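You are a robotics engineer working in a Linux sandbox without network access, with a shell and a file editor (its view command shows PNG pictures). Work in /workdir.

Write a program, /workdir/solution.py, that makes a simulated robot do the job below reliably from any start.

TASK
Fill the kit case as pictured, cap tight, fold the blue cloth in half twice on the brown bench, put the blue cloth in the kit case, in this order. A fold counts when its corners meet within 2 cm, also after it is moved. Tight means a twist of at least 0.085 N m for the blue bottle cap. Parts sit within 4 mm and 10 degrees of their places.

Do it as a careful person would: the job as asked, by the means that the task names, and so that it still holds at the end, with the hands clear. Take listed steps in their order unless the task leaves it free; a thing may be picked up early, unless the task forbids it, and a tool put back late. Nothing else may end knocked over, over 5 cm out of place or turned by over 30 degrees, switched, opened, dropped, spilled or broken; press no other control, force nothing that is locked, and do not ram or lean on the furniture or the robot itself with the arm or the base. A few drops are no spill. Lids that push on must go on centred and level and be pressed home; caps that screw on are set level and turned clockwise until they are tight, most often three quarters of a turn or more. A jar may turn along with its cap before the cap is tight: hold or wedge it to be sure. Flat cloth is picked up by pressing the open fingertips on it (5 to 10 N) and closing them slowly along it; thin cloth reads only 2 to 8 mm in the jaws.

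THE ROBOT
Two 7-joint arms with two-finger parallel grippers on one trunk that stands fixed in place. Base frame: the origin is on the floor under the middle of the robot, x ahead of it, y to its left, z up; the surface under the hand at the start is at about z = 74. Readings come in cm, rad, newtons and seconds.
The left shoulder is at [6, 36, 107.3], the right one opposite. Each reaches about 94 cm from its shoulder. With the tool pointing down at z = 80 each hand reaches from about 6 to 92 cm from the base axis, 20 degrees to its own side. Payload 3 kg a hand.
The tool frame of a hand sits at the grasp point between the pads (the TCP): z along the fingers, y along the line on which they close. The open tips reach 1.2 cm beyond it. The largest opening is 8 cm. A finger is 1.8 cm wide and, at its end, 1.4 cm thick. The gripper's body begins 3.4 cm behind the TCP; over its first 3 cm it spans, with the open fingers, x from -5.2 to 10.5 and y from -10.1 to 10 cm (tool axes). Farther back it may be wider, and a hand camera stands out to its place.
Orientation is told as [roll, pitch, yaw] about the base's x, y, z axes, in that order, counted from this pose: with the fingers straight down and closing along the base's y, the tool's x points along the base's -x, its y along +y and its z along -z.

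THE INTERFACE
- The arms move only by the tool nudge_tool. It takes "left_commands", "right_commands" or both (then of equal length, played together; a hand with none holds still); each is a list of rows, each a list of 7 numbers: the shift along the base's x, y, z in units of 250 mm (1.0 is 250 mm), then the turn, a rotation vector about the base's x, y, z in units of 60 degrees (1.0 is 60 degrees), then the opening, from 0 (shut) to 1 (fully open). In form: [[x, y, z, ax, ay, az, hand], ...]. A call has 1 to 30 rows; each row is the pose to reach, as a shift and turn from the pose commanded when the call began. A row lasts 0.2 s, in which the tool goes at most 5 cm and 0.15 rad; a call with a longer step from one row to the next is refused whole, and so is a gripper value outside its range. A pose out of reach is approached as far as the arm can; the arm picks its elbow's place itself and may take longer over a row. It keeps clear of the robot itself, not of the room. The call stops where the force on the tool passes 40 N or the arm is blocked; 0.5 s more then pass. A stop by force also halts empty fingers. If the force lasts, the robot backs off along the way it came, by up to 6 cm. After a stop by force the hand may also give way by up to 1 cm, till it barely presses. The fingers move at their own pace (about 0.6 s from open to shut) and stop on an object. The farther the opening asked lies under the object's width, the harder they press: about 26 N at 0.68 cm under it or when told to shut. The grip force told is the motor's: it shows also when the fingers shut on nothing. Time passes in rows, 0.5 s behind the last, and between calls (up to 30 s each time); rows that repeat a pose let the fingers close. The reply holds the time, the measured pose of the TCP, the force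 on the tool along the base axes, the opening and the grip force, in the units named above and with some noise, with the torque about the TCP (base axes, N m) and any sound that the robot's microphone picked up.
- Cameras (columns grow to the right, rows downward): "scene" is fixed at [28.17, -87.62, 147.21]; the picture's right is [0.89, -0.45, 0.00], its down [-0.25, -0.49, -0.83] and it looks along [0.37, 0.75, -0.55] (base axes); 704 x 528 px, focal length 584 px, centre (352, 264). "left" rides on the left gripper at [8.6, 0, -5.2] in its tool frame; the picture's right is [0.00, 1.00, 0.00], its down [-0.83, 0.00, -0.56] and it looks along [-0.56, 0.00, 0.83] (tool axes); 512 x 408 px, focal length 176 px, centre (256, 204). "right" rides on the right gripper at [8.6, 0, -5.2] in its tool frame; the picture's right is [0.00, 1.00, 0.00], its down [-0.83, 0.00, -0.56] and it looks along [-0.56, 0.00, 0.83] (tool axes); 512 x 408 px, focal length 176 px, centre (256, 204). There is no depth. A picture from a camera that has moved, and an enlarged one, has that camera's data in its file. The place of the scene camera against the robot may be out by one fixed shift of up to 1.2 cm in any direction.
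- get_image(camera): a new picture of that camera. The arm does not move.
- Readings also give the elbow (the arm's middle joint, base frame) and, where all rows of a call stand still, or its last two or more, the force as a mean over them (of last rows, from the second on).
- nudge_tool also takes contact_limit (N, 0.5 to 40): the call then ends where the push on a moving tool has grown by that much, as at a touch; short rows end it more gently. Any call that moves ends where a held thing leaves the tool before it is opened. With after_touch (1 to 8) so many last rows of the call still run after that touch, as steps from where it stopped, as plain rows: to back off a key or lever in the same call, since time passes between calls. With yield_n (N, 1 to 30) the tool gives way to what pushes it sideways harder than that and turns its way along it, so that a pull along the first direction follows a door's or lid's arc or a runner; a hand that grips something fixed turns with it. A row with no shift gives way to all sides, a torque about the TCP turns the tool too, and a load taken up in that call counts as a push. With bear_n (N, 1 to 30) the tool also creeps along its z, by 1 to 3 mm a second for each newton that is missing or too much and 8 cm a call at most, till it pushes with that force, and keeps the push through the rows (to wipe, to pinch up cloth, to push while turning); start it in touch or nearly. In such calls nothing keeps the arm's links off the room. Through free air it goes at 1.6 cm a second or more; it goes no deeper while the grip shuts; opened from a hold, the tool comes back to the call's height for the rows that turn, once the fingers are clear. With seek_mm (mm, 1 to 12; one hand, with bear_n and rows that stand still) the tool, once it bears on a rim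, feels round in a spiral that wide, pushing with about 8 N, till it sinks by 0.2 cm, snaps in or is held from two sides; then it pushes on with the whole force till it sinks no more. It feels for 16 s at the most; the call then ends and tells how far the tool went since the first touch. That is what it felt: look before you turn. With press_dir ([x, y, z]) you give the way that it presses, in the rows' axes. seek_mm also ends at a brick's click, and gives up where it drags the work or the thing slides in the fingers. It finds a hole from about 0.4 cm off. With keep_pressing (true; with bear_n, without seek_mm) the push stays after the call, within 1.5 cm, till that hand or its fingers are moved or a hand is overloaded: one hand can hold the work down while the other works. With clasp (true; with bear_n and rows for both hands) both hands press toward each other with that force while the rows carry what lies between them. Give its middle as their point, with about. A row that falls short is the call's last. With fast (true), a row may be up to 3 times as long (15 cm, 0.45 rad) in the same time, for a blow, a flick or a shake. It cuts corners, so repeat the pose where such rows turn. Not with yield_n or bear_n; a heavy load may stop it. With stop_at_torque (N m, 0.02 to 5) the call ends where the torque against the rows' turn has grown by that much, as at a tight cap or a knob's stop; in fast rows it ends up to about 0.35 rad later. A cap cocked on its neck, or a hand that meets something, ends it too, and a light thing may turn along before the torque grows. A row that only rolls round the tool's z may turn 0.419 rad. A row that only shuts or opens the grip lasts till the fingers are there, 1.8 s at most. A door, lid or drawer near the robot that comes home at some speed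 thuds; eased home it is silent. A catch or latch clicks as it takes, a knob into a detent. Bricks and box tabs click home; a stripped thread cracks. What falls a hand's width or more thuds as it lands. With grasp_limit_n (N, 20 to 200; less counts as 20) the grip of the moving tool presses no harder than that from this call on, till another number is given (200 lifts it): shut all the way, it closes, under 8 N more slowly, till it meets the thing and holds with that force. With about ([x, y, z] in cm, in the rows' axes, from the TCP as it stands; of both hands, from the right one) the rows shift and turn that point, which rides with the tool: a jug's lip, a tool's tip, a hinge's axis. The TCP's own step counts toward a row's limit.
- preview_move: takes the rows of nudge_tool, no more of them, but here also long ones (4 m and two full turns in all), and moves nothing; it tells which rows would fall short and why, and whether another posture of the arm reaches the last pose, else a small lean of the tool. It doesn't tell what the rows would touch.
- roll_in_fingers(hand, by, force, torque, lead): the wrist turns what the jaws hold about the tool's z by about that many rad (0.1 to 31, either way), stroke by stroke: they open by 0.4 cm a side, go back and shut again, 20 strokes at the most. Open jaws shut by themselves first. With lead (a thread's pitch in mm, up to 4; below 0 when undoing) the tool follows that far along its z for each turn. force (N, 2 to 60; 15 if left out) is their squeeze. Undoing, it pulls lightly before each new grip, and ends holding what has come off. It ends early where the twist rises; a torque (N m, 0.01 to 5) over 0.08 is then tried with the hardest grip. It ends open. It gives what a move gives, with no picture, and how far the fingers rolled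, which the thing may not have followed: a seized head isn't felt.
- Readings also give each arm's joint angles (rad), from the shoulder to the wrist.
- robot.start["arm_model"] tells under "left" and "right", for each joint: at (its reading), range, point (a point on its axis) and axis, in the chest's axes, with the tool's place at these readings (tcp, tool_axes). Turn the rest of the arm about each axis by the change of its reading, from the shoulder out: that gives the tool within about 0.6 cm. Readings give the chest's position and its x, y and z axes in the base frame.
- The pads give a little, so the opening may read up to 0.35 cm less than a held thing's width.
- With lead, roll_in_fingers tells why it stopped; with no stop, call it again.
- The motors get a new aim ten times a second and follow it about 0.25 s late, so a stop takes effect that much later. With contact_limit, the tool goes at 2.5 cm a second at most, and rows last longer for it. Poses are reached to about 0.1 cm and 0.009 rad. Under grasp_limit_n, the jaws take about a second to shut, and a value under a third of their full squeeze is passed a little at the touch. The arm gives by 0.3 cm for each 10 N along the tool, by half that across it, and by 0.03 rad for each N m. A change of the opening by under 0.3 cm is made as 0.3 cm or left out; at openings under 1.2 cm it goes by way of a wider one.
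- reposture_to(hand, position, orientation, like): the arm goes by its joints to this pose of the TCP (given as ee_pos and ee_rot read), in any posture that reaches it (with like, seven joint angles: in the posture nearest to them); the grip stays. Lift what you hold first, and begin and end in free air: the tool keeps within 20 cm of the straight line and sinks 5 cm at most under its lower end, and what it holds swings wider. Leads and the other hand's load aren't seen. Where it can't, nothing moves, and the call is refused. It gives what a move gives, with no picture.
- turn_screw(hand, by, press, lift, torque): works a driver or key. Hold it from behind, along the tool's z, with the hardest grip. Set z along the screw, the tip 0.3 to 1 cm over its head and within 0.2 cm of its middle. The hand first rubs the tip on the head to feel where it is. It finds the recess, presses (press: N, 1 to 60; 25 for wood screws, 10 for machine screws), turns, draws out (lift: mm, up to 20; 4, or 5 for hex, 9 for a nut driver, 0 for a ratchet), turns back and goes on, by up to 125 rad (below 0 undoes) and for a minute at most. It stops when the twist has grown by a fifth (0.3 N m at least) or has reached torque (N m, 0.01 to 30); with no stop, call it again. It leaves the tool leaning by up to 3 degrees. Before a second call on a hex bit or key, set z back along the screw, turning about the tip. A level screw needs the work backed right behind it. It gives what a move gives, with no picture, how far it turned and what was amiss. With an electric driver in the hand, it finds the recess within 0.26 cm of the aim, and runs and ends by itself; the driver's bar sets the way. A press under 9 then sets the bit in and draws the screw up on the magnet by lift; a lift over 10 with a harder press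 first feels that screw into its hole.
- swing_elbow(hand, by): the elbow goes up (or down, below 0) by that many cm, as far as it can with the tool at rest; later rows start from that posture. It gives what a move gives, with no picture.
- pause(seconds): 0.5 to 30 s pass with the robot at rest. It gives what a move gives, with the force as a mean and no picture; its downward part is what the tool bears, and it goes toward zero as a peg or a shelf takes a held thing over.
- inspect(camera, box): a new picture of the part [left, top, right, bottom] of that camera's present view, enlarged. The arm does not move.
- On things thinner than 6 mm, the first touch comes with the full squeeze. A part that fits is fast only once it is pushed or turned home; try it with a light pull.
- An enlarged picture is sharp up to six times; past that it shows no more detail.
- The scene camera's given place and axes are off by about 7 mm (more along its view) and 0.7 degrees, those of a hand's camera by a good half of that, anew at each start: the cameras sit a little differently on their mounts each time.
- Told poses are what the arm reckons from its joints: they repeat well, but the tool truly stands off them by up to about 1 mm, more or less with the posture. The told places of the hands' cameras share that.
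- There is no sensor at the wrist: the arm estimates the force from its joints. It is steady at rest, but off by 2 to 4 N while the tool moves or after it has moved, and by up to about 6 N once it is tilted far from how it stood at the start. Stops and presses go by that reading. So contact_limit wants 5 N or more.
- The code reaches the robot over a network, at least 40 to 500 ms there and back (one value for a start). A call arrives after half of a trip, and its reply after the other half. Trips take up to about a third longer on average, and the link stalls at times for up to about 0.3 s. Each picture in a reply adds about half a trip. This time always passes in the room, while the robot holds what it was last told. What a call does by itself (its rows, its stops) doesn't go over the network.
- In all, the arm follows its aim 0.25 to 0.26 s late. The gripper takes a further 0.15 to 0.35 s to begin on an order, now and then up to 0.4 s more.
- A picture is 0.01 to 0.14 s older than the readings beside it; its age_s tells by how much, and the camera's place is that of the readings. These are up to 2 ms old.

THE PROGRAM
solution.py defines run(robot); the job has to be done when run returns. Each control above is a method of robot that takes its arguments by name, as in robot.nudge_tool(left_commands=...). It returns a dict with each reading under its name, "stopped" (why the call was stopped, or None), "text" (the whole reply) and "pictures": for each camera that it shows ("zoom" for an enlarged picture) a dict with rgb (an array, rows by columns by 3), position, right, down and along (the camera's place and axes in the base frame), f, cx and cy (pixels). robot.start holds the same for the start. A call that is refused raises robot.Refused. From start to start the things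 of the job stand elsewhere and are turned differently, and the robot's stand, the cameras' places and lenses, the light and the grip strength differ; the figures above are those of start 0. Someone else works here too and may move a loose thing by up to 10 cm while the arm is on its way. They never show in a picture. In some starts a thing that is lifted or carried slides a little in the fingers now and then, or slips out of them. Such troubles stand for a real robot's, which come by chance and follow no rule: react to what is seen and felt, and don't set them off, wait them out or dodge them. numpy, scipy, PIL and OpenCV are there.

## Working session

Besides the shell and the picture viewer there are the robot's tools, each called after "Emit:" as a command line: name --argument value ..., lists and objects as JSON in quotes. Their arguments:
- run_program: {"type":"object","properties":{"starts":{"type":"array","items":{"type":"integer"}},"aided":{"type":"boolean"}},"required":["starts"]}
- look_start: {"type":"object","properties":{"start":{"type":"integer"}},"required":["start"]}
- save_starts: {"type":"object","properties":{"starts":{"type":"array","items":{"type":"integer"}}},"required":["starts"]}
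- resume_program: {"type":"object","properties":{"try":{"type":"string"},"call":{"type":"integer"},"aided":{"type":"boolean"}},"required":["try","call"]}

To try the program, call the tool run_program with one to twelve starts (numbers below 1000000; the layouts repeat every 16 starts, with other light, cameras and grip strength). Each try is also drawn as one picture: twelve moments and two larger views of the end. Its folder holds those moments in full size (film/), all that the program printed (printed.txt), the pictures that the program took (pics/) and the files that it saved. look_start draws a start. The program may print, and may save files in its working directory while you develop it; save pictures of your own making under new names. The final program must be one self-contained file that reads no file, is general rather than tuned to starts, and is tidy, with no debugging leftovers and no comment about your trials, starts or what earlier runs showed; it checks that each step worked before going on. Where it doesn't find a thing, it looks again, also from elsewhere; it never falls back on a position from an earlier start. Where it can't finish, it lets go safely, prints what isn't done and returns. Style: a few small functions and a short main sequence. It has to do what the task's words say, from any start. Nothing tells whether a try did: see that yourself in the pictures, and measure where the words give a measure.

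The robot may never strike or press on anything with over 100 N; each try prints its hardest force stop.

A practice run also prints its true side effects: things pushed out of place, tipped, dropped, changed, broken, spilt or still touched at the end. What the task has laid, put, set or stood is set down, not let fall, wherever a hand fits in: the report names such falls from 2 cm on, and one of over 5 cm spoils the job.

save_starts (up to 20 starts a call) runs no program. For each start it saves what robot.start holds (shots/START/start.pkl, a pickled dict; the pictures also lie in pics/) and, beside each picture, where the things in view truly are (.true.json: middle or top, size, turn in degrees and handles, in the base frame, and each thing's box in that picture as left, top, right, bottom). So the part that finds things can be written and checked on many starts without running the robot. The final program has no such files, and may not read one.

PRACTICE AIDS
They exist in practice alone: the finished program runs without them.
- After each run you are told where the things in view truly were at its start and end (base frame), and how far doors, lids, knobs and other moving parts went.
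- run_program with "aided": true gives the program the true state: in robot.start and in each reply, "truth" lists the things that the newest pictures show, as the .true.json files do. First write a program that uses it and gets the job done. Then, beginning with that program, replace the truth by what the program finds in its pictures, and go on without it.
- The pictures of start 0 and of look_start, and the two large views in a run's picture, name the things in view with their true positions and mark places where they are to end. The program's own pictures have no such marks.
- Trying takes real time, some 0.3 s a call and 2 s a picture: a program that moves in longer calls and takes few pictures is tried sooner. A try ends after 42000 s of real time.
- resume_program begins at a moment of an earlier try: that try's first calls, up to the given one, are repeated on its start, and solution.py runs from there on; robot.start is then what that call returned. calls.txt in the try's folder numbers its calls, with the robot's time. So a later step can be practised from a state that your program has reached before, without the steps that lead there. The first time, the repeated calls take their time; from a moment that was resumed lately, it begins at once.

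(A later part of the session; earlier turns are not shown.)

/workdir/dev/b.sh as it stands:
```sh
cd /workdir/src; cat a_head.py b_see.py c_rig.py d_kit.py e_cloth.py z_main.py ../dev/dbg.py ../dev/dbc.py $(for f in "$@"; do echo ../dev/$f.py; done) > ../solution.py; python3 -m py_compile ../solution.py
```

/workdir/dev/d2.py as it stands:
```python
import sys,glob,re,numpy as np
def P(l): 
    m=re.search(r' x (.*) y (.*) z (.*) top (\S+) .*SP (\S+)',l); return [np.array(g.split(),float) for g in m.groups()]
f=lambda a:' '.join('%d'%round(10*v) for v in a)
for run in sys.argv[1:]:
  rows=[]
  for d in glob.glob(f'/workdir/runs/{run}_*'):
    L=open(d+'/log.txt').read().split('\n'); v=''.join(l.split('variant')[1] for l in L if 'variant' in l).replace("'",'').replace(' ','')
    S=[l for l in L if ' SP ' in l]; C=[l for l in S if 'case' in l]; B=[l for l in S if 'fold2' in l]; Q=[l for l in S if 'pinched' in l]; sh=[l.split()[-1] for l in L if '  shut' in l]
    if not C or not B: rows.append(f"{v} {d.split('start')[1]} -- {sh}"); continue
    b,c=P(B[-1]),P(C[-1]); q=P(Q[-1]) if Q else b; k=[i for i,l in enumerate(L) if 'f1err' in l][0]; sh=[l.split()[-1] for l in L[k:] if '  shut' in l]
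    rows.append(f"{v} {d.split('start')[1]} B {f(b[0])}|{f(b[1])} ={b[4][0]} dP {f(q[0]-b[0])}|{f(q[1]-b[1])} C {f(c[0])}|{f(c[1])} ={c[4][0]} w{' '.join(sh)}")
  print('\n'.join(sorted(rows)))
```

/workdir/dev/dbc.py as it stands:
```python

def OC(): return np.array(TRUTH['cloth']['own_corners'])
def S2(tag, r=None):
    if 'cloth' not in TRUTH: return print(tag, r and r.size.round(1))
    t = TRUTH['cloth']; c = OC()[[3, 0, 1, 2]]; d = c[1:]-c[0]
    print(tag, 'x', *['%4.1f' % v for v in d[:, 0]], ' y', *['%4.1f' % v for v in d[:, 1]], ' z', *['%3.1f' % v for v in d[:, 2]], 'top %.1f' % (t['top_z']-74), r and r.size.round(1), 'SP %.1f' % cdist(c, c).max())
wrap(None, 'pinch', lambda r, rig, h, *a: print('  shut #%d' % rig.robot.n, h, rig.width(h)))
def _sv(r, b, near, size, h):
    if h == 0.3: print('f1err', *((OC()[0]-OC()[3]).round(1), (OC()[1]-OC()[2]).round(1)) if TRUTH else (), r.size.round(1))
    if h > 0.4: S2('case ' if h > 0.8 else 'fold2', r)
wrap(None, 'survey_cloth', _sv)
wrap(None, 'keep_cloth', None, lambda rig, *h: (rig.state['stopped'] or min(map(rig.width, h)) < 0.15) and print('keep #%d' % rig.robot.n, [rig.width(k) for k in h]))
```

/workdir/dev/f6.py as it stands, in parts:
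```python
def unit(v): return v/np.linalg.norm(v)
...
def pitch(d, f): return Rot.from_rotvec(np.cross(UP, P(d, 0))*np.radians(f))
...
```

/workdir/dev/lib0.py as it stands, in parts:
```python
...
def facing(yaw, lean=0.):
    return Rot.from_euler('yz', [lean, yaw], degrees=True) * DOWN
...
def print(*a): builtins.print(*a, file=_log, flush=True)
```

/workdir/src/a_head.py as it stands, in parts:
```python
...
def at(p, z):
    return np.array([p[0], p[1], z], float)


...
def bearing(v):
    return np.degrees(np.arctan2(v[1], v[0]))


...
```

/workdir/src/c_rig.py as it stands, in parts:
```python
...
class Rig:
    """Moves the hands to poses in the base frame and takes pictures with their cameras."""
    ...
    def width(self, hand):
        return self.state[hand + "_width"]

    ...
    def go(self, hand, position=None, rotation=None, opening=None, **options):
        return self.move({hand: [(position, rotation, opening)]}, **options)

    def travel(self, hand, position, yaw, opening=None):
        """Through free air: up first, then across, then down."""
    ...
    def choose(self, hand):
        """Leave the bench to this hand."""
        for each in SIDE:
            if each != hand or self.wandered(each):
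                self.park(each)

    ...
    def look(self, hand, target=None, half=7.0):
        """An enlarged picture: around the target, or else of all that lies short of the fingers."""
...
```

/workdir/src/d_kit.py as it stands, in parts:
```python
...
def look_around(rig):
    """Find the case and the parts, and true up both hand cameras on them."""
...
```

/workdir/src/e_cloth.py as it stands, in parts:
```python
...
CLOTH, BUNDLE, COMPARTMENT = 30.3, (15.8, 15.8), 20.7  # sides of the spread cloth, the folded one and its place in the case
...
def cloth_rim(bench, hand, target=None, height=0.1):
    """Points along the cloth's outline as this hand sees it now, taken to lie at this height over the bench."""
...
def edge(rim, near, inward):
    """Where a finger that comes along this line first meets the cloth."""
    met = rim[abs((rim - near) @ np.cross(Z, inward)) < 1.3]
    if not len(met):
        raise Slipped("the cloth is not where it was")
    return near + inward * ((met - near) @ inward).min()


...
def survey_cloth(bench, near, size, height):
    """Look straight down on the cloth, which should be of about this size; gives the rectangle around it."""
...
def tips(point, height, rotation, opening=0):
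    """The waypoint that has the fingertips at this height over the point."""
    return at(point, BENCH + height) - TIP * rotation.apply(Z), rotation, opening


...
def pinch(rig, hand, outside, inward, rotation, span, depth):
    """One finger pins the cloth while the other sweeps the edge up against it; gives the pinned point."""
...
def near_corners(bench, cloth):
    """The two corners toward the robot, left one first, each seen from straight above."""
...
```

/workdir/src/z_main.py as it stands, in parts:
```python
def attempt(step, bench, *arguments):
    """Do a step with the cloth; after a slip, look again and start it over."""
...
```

Emit:
run_program --starts '[0,3,4,5,10,12,13,16,19,20,21,26]' --aided true

```text
start 0: the program ran to its end; ended at 281 s after 127 calls; force stops 0; side effects: none; picture: runs/106_start0/film.png
truly, at the start (base frame, cm): silver dip bottle middle [71.6, 45.4, 77.6], turned 162.0 degrees; red polish pot middle [42.6, 40.7, 76.1], turned 57.0 degrees; round brush middle [70.7, 36.8, 79.2], turned 89.0 degrees; blue bottle cap middle [42.3, 31.1, 74.8], turned 29.0 degrees; white pot lid middle [52.6, 33.1, 74.5], turned 79.0 degrees; blue cloth middle [51.8, 6.5, 74.0], its own corners [[35.5, 21.6, 74.1], [36.8, -8.7, 74.1], [67.1, -8.0, 74.1], [65.9, 22.2, 74.1]], 100% lying open; brown bench top [64.0, 8.0, 74.0], turned -90.0 degrees; kit case top [46.0, -22.0, 74.4], turned -90.0 degrees; brush block middle [70.7, 36.8, 75.2], turned -91.0 degrees; kit case middle [49.0, -22.0, 75.5], turned -90.0 degrees
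truly, at the end (base frame, cm): silver dip bottle middle [71.6, 45.4, 77.6], turned 162.0 degrees; red polish pot middle [42.6, 40.7, 76.1], turned 57.0 degrees; round brush middle [70.7, 36.8, 79.2], turned 89.0 degrees; blue bottle cap middle [42.3, 31.1, 74.8], turned 29.0 degrees; white pot lid middle [52.6, 33.1, 74.5], turned 79.0 degrees; blue cloth middle [46.1, -21.2, 75.3], its own corners [[38.9, -15.1, 74.6], [38.9, -15.1, 74.9], [38.7, -16.2, 75.1], [38.1, -15.1, 74.5]], 23% lying open; brown bench top [64.0, 8.0, 74.0], turned -90.0 degrees; kit case top [46.0, -22.0, 74.4], turned -90.0 degrees; kit case middle [49.0, -22.0, 75.5], turned -90.0 degrees; care kit leaflet middle [84.4, -3.9, 87.3], turned -85.0 degrees; brush block middle [70.7, 36.8, 75.2], turned -91.0 degrees

start 3: the program ran to its end; ended at 266 s after 123 calls; force stops 0; side effects: none; picture: runs/106_start3/film.png
truly, at the start (base frame, cm): silver dip bottle middle [39.7, 26.0, 77.6], turned 147.0 degrees; red polish pot middle [69.7, 16.2, 76.2], turned 85.0 degrees; round brush middle [51.9, 34.2, 79.2], turned 119.0 degrees; blue bottle cap middle [64.9, 40.7, 74.8], turned 70.0 degrees; white pot lid middle [40.7, 39.1, 74.5], turned 68.0 degrees; blue cloth middle [57.2, 5.3, 74.0], its own corners [[40.7, 20.2, 74.1], [42.4, -10.1, 74.1], [72.7, -9.0, 74.1], [71.1, 21.2, 74.1]], 100% lying open; brown bench top [64.0, 3.0, 74.0], turned -90.0 degrees; kit case top [46.0, -27.0, 74.4], turned -90.0 degrees; brush block middle [51.9, 34.2, 75.2], turned -61.0 degrees; kit case middle [49.0, -27.0, 75.5], turned -90.0 degrees
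truly, at the end (base frame, cm): silver dip bottle middle [39.7, 26.1, 77.6], turned 146.0 degrees; red polish pot middle [62.2, 14.8, 76.1], turned 84.0 degrees; round brush middle [51.9, 34.2, 79.2], turned 119.0 degrees; blue bottle cap middle [64.9, 40.7, 74.8], turned 70.0 degrees; white pot lid middle [40.7, 39.1, 74.5], turned 68.0 degrees; blue cloth middle [46.1, -26.4, 75.4], its own corners [[38.6, -20.3, 74.6], [39.1, -20.1, 75.1], [38.4, -21.4, 75.2], [38.6, -20.3, 74.5]], 22% lying open; brown bench top [64.0, 3.0, 74.0], turned -90.0 degrees; kit case top [46.0, -27.0, 74.4], turned -90.0 degrees; kit case middle [49.0, -27.0, 75.5], turned -90.0 degrees; brush block middle [51.9, 34.2, 75.2], turned -61.0 degrees; care kit leaflet middle [83.7, -9.0, 87.3], turned -94.0 degrees

start 4: the program ran to its end; ended at 233 s after 115 calls; force stops 0; side effects: none; picture: runs/106_start4/film.png
truly, at the start (base frame, cm): silver dip bottle middle [42.5, 38.1, 77.6], turned -62.0 degrees; red polish pot middle [51.6, 26.2, 76.1], turned -141.0 degrees; round brush middle [58.8, 34.0, 79.2], turned 97.0 degrees; blue bottle cap middle [57.8, 27.0, 74.8], turned -94.0 degrees; white pot lid middle [41.2, 30.8, 74.5], turned 141.0 degrees; blue cloth middle [49.1, 2.2, 74.0], its own corners [[33.4, 17.9, 74.1], [33.5, -12.3, 74.1], [63.8, -12.9, 74.1], [63.8, 17.4, 74.1]], 100% lying open; brown bench top [64.0, 3.0, 74.0], turned -90.0 degrees; kit case top [46.0, -27.0, 74.4], turned -90.0 degrees; brush block middle [58.8, 34.0, 75.2], turned -83.0 degrees; kit case middle [49.0, -27.0, 75.5], turned -90.0 degrees; care kit leaflet middle [85.4, 14.3, 87.3], turned -95.0 degrees
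truly, at the end (base frame, cm): silver dip bottle middle [42.5, 38.1, 77.6], turned -62.0 degrees; red polish pot middle [51.6, 26.2, 76.1], turned -141.0 degrees; round brush middle [58.8, 34.0, 79.2], turned 97.0 degrees; blue bottle cap middle [57.8, 27.0, 74.8], turned -94.0 degrees; white pot lid middle [41.2, 30.8, 74.5], turned 141.0 degrees; blue cloth middle [45.9, -26.9, 75.3], its own corners [[38.4, -20.6, 74.6], [38.6, -20.6, 75.1], [38.3, -21.8, 75.3], [38.5, -20.7, 74.5]], 24% lying open; brown bench top [64.0, 3.0, 74.0], turned -90.0 degrees; kit case top [46.0, -27.0, 74.4], turned -90.0 degrees; kit case middle [49.0, -27.0, 75.5], turned -90.0 degrees; brush block middle [58.8, 34.0, 75.2], turned -83.0 degrees

start 5: the program ran to its end; ended at 230 s after 110 calls; force stops 0; side effects: none; picture: runs/106_start5/film.png
truly, at the start (base frame, cm): silver dip bottle middle [51.9, 21.5, 77.6], turned 180.0 degrees; red polish pot middle [71.7, 29.1, 76.1], turned -112.0 degrees; round brush middle [54.9, 28.1, 79.2], turned 83.0 degrees; blue bottle cap middle [68.2, 19.9, 74.8], turned -161.0 degrees; white pot lid middle [49.5, 36.3, 74.5], turned -71.0 degrees; blue cloth middle [60.0, -1.9, 74.0], its own corners [[43.7, 13.2, 74.1], [45.0, -17.1, 74.1], [75.3, -16.4, 74.1], [74.1, 13.9, 74.1]], 100% lying open; brown bench top [69.0, -2.0, 74.0], turned -90.0 degrees; kit case top [51.0, -32.0, 74.4], turned -90.0 degrees; brush block middle [54.9, 28.1, 75.2], turned -97.0 degrees; kit case middle [54.0, -32.0, 75.5], turned -90.0 degrees; care kit leaflet middle [88.3, 3.4, 87.3], turned -96.0 degrees
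truly, at the end (base frame, cm): silver dip bottle middle [51.9, 21.5, 77.6], turned 180.0 degrees; red polish pot middle [71.7, 29.1, 76.1], turned -112.0 degrees; round brush middle [54.9, 28.1, 79.2], turned 83.0 degrees; blue bottle cap middle [68.2, 19.9, 74.8], turned -161.0 degrees; white pot lid middle [49.5, 36.3, 74.5], turned -71.0 degrees; blue cloth middle [50.4, -30.8, 75.3], its own corners [[41.2, -27.3, 74.6], [42.5, -26.5, 75.3], [42.2, -27.6, 75.3], [44.4, -21.6, 75.9]], 26% lying open; brown bench top [69.0, -2.0, 74.0], turned -90.0 degrees; kit case top [51.0, -32.0, 74.4], turned -90.0 degrees; kit case middle [54.0, -32.0, 75.5], turned -90.0 degrees; brush block middle [54.9, 28.1, 75.2], turned -97.0 degrees

start 10: the program ran to its end; ended at 297 s after 114 calls; force stops 0; side effects: none; picture: runs/106_start10/film.png
truly, at the start (base frame, cm): silver dip bottle middle [39.0, 36.8, 77.6], turned -144.0 degrees; red polish pot middle [48.9, 32.5, 76.1], turned -74.0 degrees; round brush middle [51.5, 39.3, 79.2], turned 96.0 degrees; blue bottle cap middle [42.9, 53.5, 74.8], turned 52.0 degrees; white pot lid middle [35.7, 28.7, 74.5], turned -115.0 degrees; blue cloth middle [53.0, 6.7, 74.0], its own corners [[36.9, 22.0, 74.1], [37.7, -8.2, 74.1], [68.1, -8.0, 74.1], [67.3, 22.2, 74.1]], 100% lying open; brown bench top [64.0, 8.0, 74.0], turned -90.0 degrees; kit case top [46.0, -22.0, 74.4], turned -90.0 degrees; brush block middle [51.5, 39.3, 75.2], turned -84.0 degrees; kit case middle [49.0, -22.0, 75.5], turned -90.0 degrees
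truly, at the end (base frame, cm): silver dip bottle middle [39.0, 36.8, 77.6], turned -144.0 degrees; red polish pot middle [48.9, 32.5, 76.1], turned -74.0 degrees; round brush middle [51.5, 39.3, 79.2], turned 96.0 degrees; blue bottle cap middle [42.9, 53.5, 74.8], turned 52.0 degrees; white pot lid middle [35.7, 28.7, 74.5], turned -115.0 degrees; blue cloth middle [45.9, -21.5, 75.2], its own corners [[38.3, -15.2, 74.6], [38.6, -15.3, 75.1], [37.9, -16.6, 75.1], [38.0, -15.3, 74.6]], 24% lying open; brown bench top [64.0, 8.0, 74.0], turned -90.0 degrees; kit case top [46.0, -22.0, 74.4], turned -90.0 degrees; kit case middle [49.0, -22.0, 75.5], turned -90.0 degrees; brush block middle [51.5, 39.3, 75.2], turned -84.0 degrees

start 12: the program ran to its end; ended at 222 s after 101 calls; force stops 0; side effects: none; picture: runs/106_start12/film.png
truly, at the start (base frame, cm): silver dip bottle middle [64.6, 27.9, 77.6], turned -18.0 degrees; red polish pot middle [48.7, 21.5, 76.1], turned 161.0 degrees; round brush middle [70.7, 20.5, 79.2], turned 67.0 degrees; blue bottle cap middle [58.5, 32.6, 74.8], turned -101.0 degrees; white pot lid middle [44.9, 28.4, 74.5], turned -148.0 degrees; blue cloth middle [49.7, -7.0, 74.0], its own corners [[31.3, 5.4, 74.1], [37.2, -24.3, 74.1], [67.1, -18.9, 74.1], [61.2, 10.8, 74.1]], 100% lying open; brown bench top [64.0, -7.0, 74.0], turned -90.0 degrees; kit case top [46.0, -37.0, 74.4], turned -90.0 degrees; brush block middle [70.7, 20.5, 75.2], turned -113.0 degrees; care kit leaflet middle [84.4, -12.3, 87.3], turned -87.0 degrees; kit case middle [49.0, -37.0, 75.5], turned -90.0 degrees
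truly, at the end (base frame, cm): silver dip bottle middle [64.6, 27.9, 77.6], turned -18.0 degrees; red polish pot middle [48.7, 21.5, 76.1], turned 161.0 degrees; round brush middle [70.7, 20.5, 79.2], turned 67.0 degrees; blue bottle cap middle [58.5, 32.6, 74.8], turned -101.0 degrees; white pot lid middle [44.9, 28.4, 74.5], turned -148.0 degrees; blue cloth middle [44.2, -0.8, 74.7], its own corners [[38.3, 8.9, 74.3], [45.3, 2.2, 74.2], [34.7, -7.1, 74.1], [38.1, 8.6, 74.1]], 32% lying open; brown bench top [64.0, -7.0, 74.0], turned -90.0 degrees; kit case top [46.0, -37.0, 74.4], turned -90.0 degrees; brush block middle [70.7, 20.5, 75.2], turned -113.0 degrees; care kit leaflet middle [84.4, -12.3, 87.3], turned -87.0 degrees; kit case middle [49.0, -37.0, 75.5], turned -90.0 degrees

start 13: the program ran to its end; ended at 233 s after 112 calls; force stops 0; side effects: none; picture: runs/106_start13/film.png
truly, at the start (base frame, cm): silver dip bottle middle [49.0, 33.3, 77.6], turned 43.0 degrees; red polish pot middle [53.9, 23.8, 76.1], turned -135.0 degrees; round brush middle [63.9, 19.2, 79.2], turned 95.0 degrees; blue bottle cap middle [47.2, 21.2, 74.8], turned 39.0 degrees; white pot lid middle [64.6, 34.8, 74.5], turned 169.0 degrees; blue cloth middle [57.0, -3.2, 74.0], its own corners [[39.2, 10.1, 74.1], [43.6, -19.8, 74.1], [73.7, -16.0, 74.1], [69.4, 13.9, 74.1]], 100% lying open; brown bench top [69.0, -2.0, 74.0], turned -90.0 degrees; kit case top [51.0, -32.0, 74.4], turned -90.0 degrees; kit case middle [54.0, -32.0, 75.5], turned -90.0 degrees; brush block middle [63.9, 19.2, 75.2], turned -85.0 degrees
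truly, at the end (base frame, cm): silver dip bottle middle [49.0, 33.3, 77.6], turned 43.0 degrees; red polish pot middle [53.9, 23.8, 76.1], turned -135.0 degrees; round brush middle [63.9, 19.2, 79.2], turned 95.0 degrees; blue bottle cap middle [47.2, 21.2, 74.8], turned 39.0 degrees; white pot lid middle [64.6, 34.8, 74.5], turned 169.0 degrees; blue cloth middle [50.6, -31.5, 75.2], its own corners [[42.4, -25.7, 74.7], [42.8, -25.8, 75.2], [43.0, -26.7, 75.2], [43.2, -25.3, 74.6]], 23% lying open; brown bench top [69.0, -2.0, 74.0], turned -90.0 degrees; kit case top [51.0, -32.0, 74.4], turned -90.0 degrees; kit case middle [54.0, -32.0, 75.5], turned -90.0 degrees

start 16: the program ran to its end; ended at 235 s after 109 calls; force stops 0; side effects: none; picture: runs/106_start16/film.png
truly, at the start (base frame, cm): silver dip bottle middle [71.6, 45.4, 77.6], turned 162.0 degrees; red polish pot middle [42.6, 40.7, 76.1], turned 57.0 degrees; round brush middle [70.7, 36.8, 79.2], turned 89.0 degrees; blue bottle cap middle [42.3, 31.1, 74.8], turned 29.0 degrees; white pot lid middle [52.6, 33.1, 74.5], turned 79.0 degrees; blue cloth middle [51.8, 6.5, 74.0], its own corners [[35.5, 21.6, 74.1], [36.8, -8.7, 74.1], [67.1, -8.0, 74.1], [65.9, 22.2, 74.1]], 100% lying open; brown bench top [64.0, 8.0, 74.0], turned -90.0 degrees; kit case top [46.0, -22.0, 74.4], turned -90.0 degrees; care kit leaflet middle [84.4, -3.9, 87.3], turned -85.0 degrees; kit case middle [49.0, -22.0, 75.5], turned -90.0 degrees; brush block middle [70.7, 36.8, 75.2], turned -91.0 degrees
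truly, at the end (base frame, cm): silver dip bottle middle [71.6, 45.4, 77.6], turned 162.0 degrees; red polish pot middle [42.6, 40.7, 76.1], turned 57.0 degrees; round brush middle [70.7, 36.8, 79.2], turned 89.0 degrees; blue bottle cap middle [42.3, 31.1, 74.8], turned 29.0 degrees; white pot lid middle [52.6, 33.1, 74.5], turned 79.0 degrees; blue cloth middle [46.1, -22.0, 75.2], its own corners [[38.2, -15.8, 74.7], [38.6, -15.9, 74.9], [38.1, -17.1, 74.9], [38.2, -15.9, 74.6]], 24% lying open; brown bench top [64.0, 8.0, 74.0], turned -90.0 degrees; kit case top [46.0, -22.0, 74.4], turned -90.0 degrees; kit case middle [49.0, -22.0, 75.5], turned -90.0 degrees; care kit leaflet middle [84.4, -3.9, 87.3], turned -85.0 degrees; brush block middle [70.7, 36.8, 75.2], turned -91.0 degrees

start 19: the program ran to its end; ended at 279 s after 121 calls; force stops 0; side effects: none; picture: runs/106_start19/film.png
truly, at the start (base frame, cm): silver dip bottle middle [39.7, 26.0, 77.6], turned 147.0 degrees; red polish pot middle [69.7, 16.3, 76.2], turned 85.0 degrees; round brush middle [51.9, 34.3, 79.2], turned 119.0 degrees; blue bottle cap middle [64.9, 40.7, 74.8], turned 70.0 degrees; white pot lid middle [40.7, 39.2, 74.5], turned 68.0 degrees; blue cloth middle [57.2, 5.3, 74.0], its own corners [[40.7, 20.2, 74.1], [42.4, -10.0, 74.1], [72.7, -9.0, 74.1], [71.1, 21.2, 74.1]], 100% lying open; brown bench top [64.0, 3.0, 74.0], turned -90.0 degrees; kit case top [46.0, -27.0, 74.4], turned -90.0 degrees; kit case middle [49.0, -27.0, 75.5], turned -90.0 degrees; brush block middle [51.9, 34.3, 75.2], turned -61.0 degrees; care kit leaflet middle [83.7, -9.0, 87.3], turned -94.0 degrees
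truly, at the end (base frame, cm): silver dip bottle middle [39.7, 26.1, 77.6], turned 147.0 degrees; red polish pot middle [61.7, 14.7, 76.1], turned 84.0 degrees; round brush middle [51.9, 34.3, 79.2], turned 119.0 degrees; blue bottle cap middle [64.9, 40.7, 74.8], turned 70.0 degrees; white pot lid middle [40.7, 39.2, 74.5], turned 68.0 degrees; blue cloth middle [45.4, -24.8, 75.1], its own corners [[38.0, -18.5, 74.7], [37.7, -19.0, 75.3], [36.5, -22.6, 75.4], [37.4, -18.5, 74.5]], 26% lying open; brown bench top [64.0, 3.0, 74.0], turned -90.0 degrees; kit case top [46.0, -27.0, 74.4], turned -90.0 degrees; kit case middle [49.0, -27.0, 75.5], turned -90.0 degrees; brush block middle [51.9, 34.3, 75.2], turned -61.0 degrees; care kit leaflet middle [83.7, -9.0, 87.3], turned -94.0 degrees

start 20: the program ran to its end; ended at 233 s after 108 calls; force stops 0; side effects: none; picture: runs/106_start20/film.png
truly, at the start (base frame, cm): silver dip bottle middle [42.5, 38.1, 77.6], turned -62.0 degrees; red polish pot middle [51.6, 26.2, 76.1], turned -141.0 degrees; round brush middle [58.8, 34.0, 79.2], turned 97.0 degrees; blue bottle cap middle [57.8, 26.9, 74.8], turned -94.0 degrees; white pot lid middle [41.2, 30.7, 74.5], turned 141.0 degrees; blue cloth middle [49.1, 2.2, 74.0], its own corners [[33.4, 17.9, 74.1], [33.5, -12.4, 74.1], [63.8, -12.9, 74.1], [63.8, 17.4, 74.1]], 100% lying open; brown bench top [64.0, 3.0, 74.0], turned -90.0 degrees; kit case top [46.0, -27.0, 74.4], turned -90.0 degrees; brush block middle [58.8, 34.0, 75.2], turned -83.0 degrees; kit case middle [49.0, -27.0, 75.5], turned -90.0 degrees
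truly, at the end (base frame, cm): silver dip bottle middle [42.5, 38.1, 77.6], turned -62.0 degrees; red polish pot middle [51.6, 26.2, 76.1], turned -141.0 degrees; round brush middle [58.8, 34.0, 79.2], turned 97.0 degrees; blue bottle cap middle [57.8, 26.9, 74.8], turned -94.0 degrees; white pot lid middle [41.2, 30.7, 74.5], turned 141.0 degrees; blue cloth middle [45.9, -26.7, 75.3], its own corners [[38.0, -20.5, 74.6], [38.8, -20.4, 75.0], [38.4, -21.6, 75.2], [37.8, -20.7, 74.5]], 23% lying open; brown bench top [64.0, 3.0, 74.0], turned -90.0 degrees; kit case top [46.0, -27.0, 74.4], turned -90.0 degrees; kit case middle [49.0, -27.0, 75.5], turned -90.0 degrees; brush block middle [58.8, 34.0, 75.2], turned -83.0 degrees

start 21: the program ran to its end; ended at 218 s after 108 calls; force stops 0; side effects: none; picture: runs/106_start21/film.png
truly, at the start (base frame, cm): silver dip bottle middle [51.9, 21.6, 77.6], turned 180.0 degrees; red polish pot middle [71.7, 29.1, 76.1], turned -112.0 degrees; round brush middle [54.9, 28.2, 79.2], turned 83.0 degrees; blue bottle cap middle [68.2, 20.0, 74.8], turned -161.0 degrees; white pot lid middle [49.5, 36.3, 74.5], turned -71.0 degrees; blue cloth middle [60.0, -1.9, 74.0], its own corners [[43.7, 13.2, 74.1], [45.0, -17.1, 74.1], [75.3, -16.3, 74.1], [74.1, 13.9, 74.1]], 100% lying open; brown bench top [69.0, -2.0, 74.0], turned -90.0 degrees; kit case top [51.0, -32.0, 74.4], turned -90.0 degrees; brush block middle [54.9, 28.2, 75.2], turned -97.0 degrees; kit case middle [54.0, -32.0, 75.5], turned -90.0 degrees; care kit leaflet middle [88.3, 3.5, 87.3], turned -96.0 degrees
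truly, at the end (base frame, cm): silver dip bottle middle [51.8, 21.6, 77.6], turned 177.0 degrees; red polish pot middle [71.7, 29.1, 76.1], turned -112.0 degrees; round brush middle [54.9, 28.2, 79.2], turned 83.0 degrees; blue bottle cap middle [68.2, 20.0, 74.8], turned -161.0 degrees; white pot lid middle [49.5, 36.3, 74.5], turned -71.0 degrees; blue cloth middle [51.1, -31.6, 75.3], its own corners [[43.2, -25.8, 74.7], [43.6, -25.9, 75.2], [43.3, -27.0, 75.3], [43.3, -25.8, 74.6]], 22% lying open; brown bench top [69.0, -2.0, 74.0], turned -90.0 degrees; kit case top [51.0, -32.0, 74.4], turned -90.0 degrees; kit case middle [54.0, -32.0, 75.5], turned -90.0 degrees; brush block middle [54.9, 28.2, 75.2], turned -97.0 degrees

start 26: the program ran to its end; ended at 292 s after 114 calls; force stops 0; side effects: none; picture: runs/106_start26/film.png
truly, at the start (base frame, cm): silver dip bottle middle [39.0, 36.7, 77.6], turned -144.0 degrees; red polish pot middle [48.9, 32.5, 76.1], turned -74.0 degrees; round brush middle [51.5, 39.3, 79.2], turned 96.0 degrees; blue bottle cap middle [42.9, 53.5, 74.8], turned 52.0 degrees; white pot lid middle [35.7, 28.6, 74.5], turned -115.0 degrees; blue cloth middle [53.0, 6.7, 74.0], its own corners [[36.9, 22.0, 74.1], [37.7, -8.2, 74.1], [68.1, -8.0, 74.1], [67.3, 22.2, 74.1]], 100% lying open; brown bench top [64.0, 8.0, 74.0], turned -90.0 degrees; kit case top [46.0, -22.0, 74.4], turned -90.0 degrees; care kit leaflet middle [82.1, 19.5, 87.3], turned -103.0 degrees; kit case middle [49.0, -22.0, 75.5], turned -90.0 degrees; brush block middle [51.5, 39.3, 75.2], turned -84.0 degrees
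truly, at the end (base frame, cm): silver dip bottle middle [39.0, 36.7, 77.6], turned -144.0 degrees; red polish pot middle [48.9, 32.5, 76.1], turned -74.0 degrees; round brush middle [51.5, 39.3, 79.2], turned 96.0 degrees; blue bottle cap middle [42.9, 53.5, 74.8], turned 52.0 degrees; white pot lid middle [40.1, 32.2, 74.5], turned -115.0 degrees; blue cloth middle [45.7, -21.2, 75.2], its own corners [[37.9, -15.2, 74.8], [38.4, -15.2, 75.1], [38.4, -16.5, 75.4], [38.0, -14.9, 74.6]], 23% lying open; brown bench top [64.0, 8.0, 74.0], turned -90.0 degrees; kit case top [46.0, -22.0, 74.4], turned -90.0 degrees; kit case middle [49.0, -22.0, 75.5], turned -90.0 degrees; brush block middle [51.5, 39.3, 75.2], turned -84.0 degrees
```

```bash
cd /workdir; python3 dev/d2.py 106 | cut -c1-200; for s in 0 3 4 5 10 12 13 16 19 20 21 26; do echo "== $s"; grep -E 'crease|FAIL|STOP|Trying' runs/106_start$s/log.txt | cut -d' ' -f2- | cut -c1-170; done
```

```text
{jam:9} 0 B 12 6 5|5 3 1 =1.3 dP -1 -1 -2|0 0 -10 C 8 8 6|0 0 -11 =1.4 w0.48 0.72
{jam:9} 10 B 4 3 0|3 0 -4 =1.1 dP 0 0 1|0 0 -4 C 3 6 -1|1 0 -13 =1.5 w0.38 0.4
{jam:9} 12 -- ['0.22', '0.22', '1.13']
{jam:9} 13 B -3 -4 -2|4 5 -2 =1.0 dP -1 0 0|-1 -2 -7 C -8 -4 -2|-4 -5 -14 =1.5 w0.46 0.68
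{jam:9} 16 B 6 3 2|5 0 -5 =1.3 dP 0 -1 0|1 2 -2 C 0 4 -1|1 0 -12 =1.3 w0.49 0.44
{jam:9} 19 B 5 3 -1|-1 1 -5 =1.0 dP 0 1 -5|0 -1 -22 C 6 3 -9|0 -5 -41 =4.4 w0.5 0.5
{jam:9} 20 B 2 3 2|3 0 -4 =1.0 dP -1 -1 -2|1 1 -5 C 2 10 6|2 3 -9 =1.3 w0.44 0.65
{jam:9} 21 B 2 -1 -1|2 2 -1 =0.9 dP 0 0 0|0 0 -6 C -1 3 0|0 -1 -12 =1.4 w0.32 0.42
{jam:9} 26 B 3 -1 3|6 6 1 =0.9 dP 0 1 -1|-1 -1 -9 C -1 4 4|-3 -3 -16 =1.8 w0.34 0.49
{jam:9} 3 B 0 5 1|1 10 4 =1.3 dP 0 -2 -4|0 -1 -9 C 0 5 -2|0 2 -11 =1.5 w0.31 0.37
{jam:9} 4 B -3 0 0|0 8 3 =1.0 dP -1 -1 -3|0 -1 -9 C -1 1 -2|1 1 -11 =1.4 w0.44 0.37
{jam:9} 5 B -1 0 1|0 2 -4 =0.9 dP -1 0 0|1 1 -1 C -32 -19 -22|-57 -49 -60 =6.7 w0.56 1.2
== 0
crease #98 [15.26 14.84 14.54] w 0.43 u [0.19 1.58 2.33 2.28] v [-0.67 -0.15 -4.54 -8.54] z [0.1 0.2 5.1 0.4]
crease #102 [14.93 14.53 14.43] w 3.96 u [0.19 1.48 0.78 0.68] v [-0.57 -0.05 -0.26 -0.46] z [0.1 0.1 0.7 0.8]
== 3
crease #89 [14.17 13.95 13.26] w 0.29 u [0.23 0.33 2.76 1.79] v [-0.32 -0.22 -4.6  -7.91] z [0.1 0.1 5.1 1.1]
crease #93 [14.19 13.92 13.31] w 3.96 u [0.23 0.23 0.72 0.32] v [-0.32 -0.22  0.68  0.08] z [0.1 0.2 0.7 0.9]
== 4
crease #89 [14.12 14.08 13.81] w 0.41 u [0.24 0.04 1.89 2.29] v [-0.22 -0.22 -7.41 -7.8 ] z [0.1 0.1 3.  0.6]
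crease #93 [14.04 14.1  13.8 ] w 4.0 u [ 0.24 -0.06  0.34  0.34] v [-0.22 -0.22  0.48 -0.02] z [0.1 0.2 1.1 1.2]
== 5
crease #82 [14.93 14.37 13.8 ] w 0.53 u [0.07 0.07 1.78 2.09] v [ 0.06  0.06 -7.32 -7.91] z [0.1 0.2 3.1 0.4]
crease #86 [14.84 14.27 13.82] w 3.96 u [ 0.07 -0.03  0.27  0.28] v [ 0.06  0.05  0.06 -0.44] z [0.1 0.1 1.6 1.7]
== 10
crease #84 [15.21 14.79 14.25] w 0.37 u [0.32 0.81 2.68 2.29] v [-0.34 -0.13 -7.12 -8.82] z [0.1 0.1 4.2 0.4]
crease #88 [15.14 14.66 14.17] w 4.02 u [0.32 0.61 0.52 0.32] v [-0.34 -0.04 -0.34 -0.64] z [0.1 0.2 0.8 0.9]
== 12
crease #82 [19.66 18.   15.89] w 1.15 u [ 0.23  0.42  7.29 -2.68] v [ -0.5   -0.19  -8.78 -16.29] z [0.1 0.3 0.2 0.1]
crease #86 [19.38 17.76 15.8 ] w 4.05 u [ 0.23  0.42  7.63 -2.68] v [ -0.5   -0.19  -6.67 -16.29] z [0.1 0.3 0.2 0.1]
FAILED the cloth does not lie as it should
== 13
crease #86 [14.84 14.23 14.08] w 0.42 u [0.33 0.13 2.01 2.51] v [-0.36 -0.06 -7.46 -7.96] z [0.1 0.1 3.4 0.8]
crease #90 [14.97 14.37 14.22] w 4.03 u [0.33 0.03 0.13 0.23] v [-0.36 -0.06 -0.06 -0.56] z [0.1 0.1 1.4 1.3]
== 16
crease #79 [15.31 14.93 14.33] w 0.32 u [0.15 1.05 2.57 2.98] v [-0.26  0.14 -6.86 -9.16] z [0.1 0.1 4.5 0.4]
crease #83 [15.31 14.91 14.4 ] w 4.0 u [0.15 0.85 0.45 0.25] v [-0.26  0.24 -0.26 -0.76] z [0.1 0.1 1.1 1.2]
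== 19
crease #89 [14.99 14.53 14.18] w 0.32 u [0.2  0.8  2.29 2.19] v [-0.1  -0.19 -8.07 -8.58] z [0.1 0.2 1.6 0.4]
crease #93 [14.98 14.6  14.21] w 4.02 u [0.2 0.7 0.5 0.1] v [-0.1  -0.19  0.01 -0.6 ] z [0.1 0.2 0.8 0.9]
== 20
crease #78 [15.34 14.86 14.36] w 0.44 u [0.18 0.68 3.08 3.3 ] v [-0.38 -0.07 -7.54 -9.34] z [0.1 0.1 4.2 0.4]
crease #82 [15.28 14.83 14.37] w 4.03 u [0.18 0.38 0.58 0.39] v [-0.38  0.02 -0.37 -0.88] z [0.1 0.2 1.  1.1]
== 21
crease #82 [15.07 14.5  14.5 ] w 0.3 u [0.3  0.6  2.84 2.65] v [-0.45 -0.25 -8.54 -8.84] z [0.1 0.2 0.8 0.4]
crease #86 [15.19 14.61 14.49] w 3.95 u [0.3 0.5 0.3 0.3] v [-0.45 -0.25 -0.25 -0.55] z [0.1 0.1 1.1 1.2]
== 26
crease #85 [14.6  14.24 14.24] w 0.32 u [0.2  0.79 3.83 3.73] v [-0.32  0.08 -8.81 -9.11] z [0.1 0.4 3.1 0.3]
crease #89 [14.76 14.27 14.24] w 4.03 u [0.2  0.69 0.19 0.6 ] v [-0.32  0.18  0.18 -0.32] z [0.1 0.2 1.3 1.4]
```

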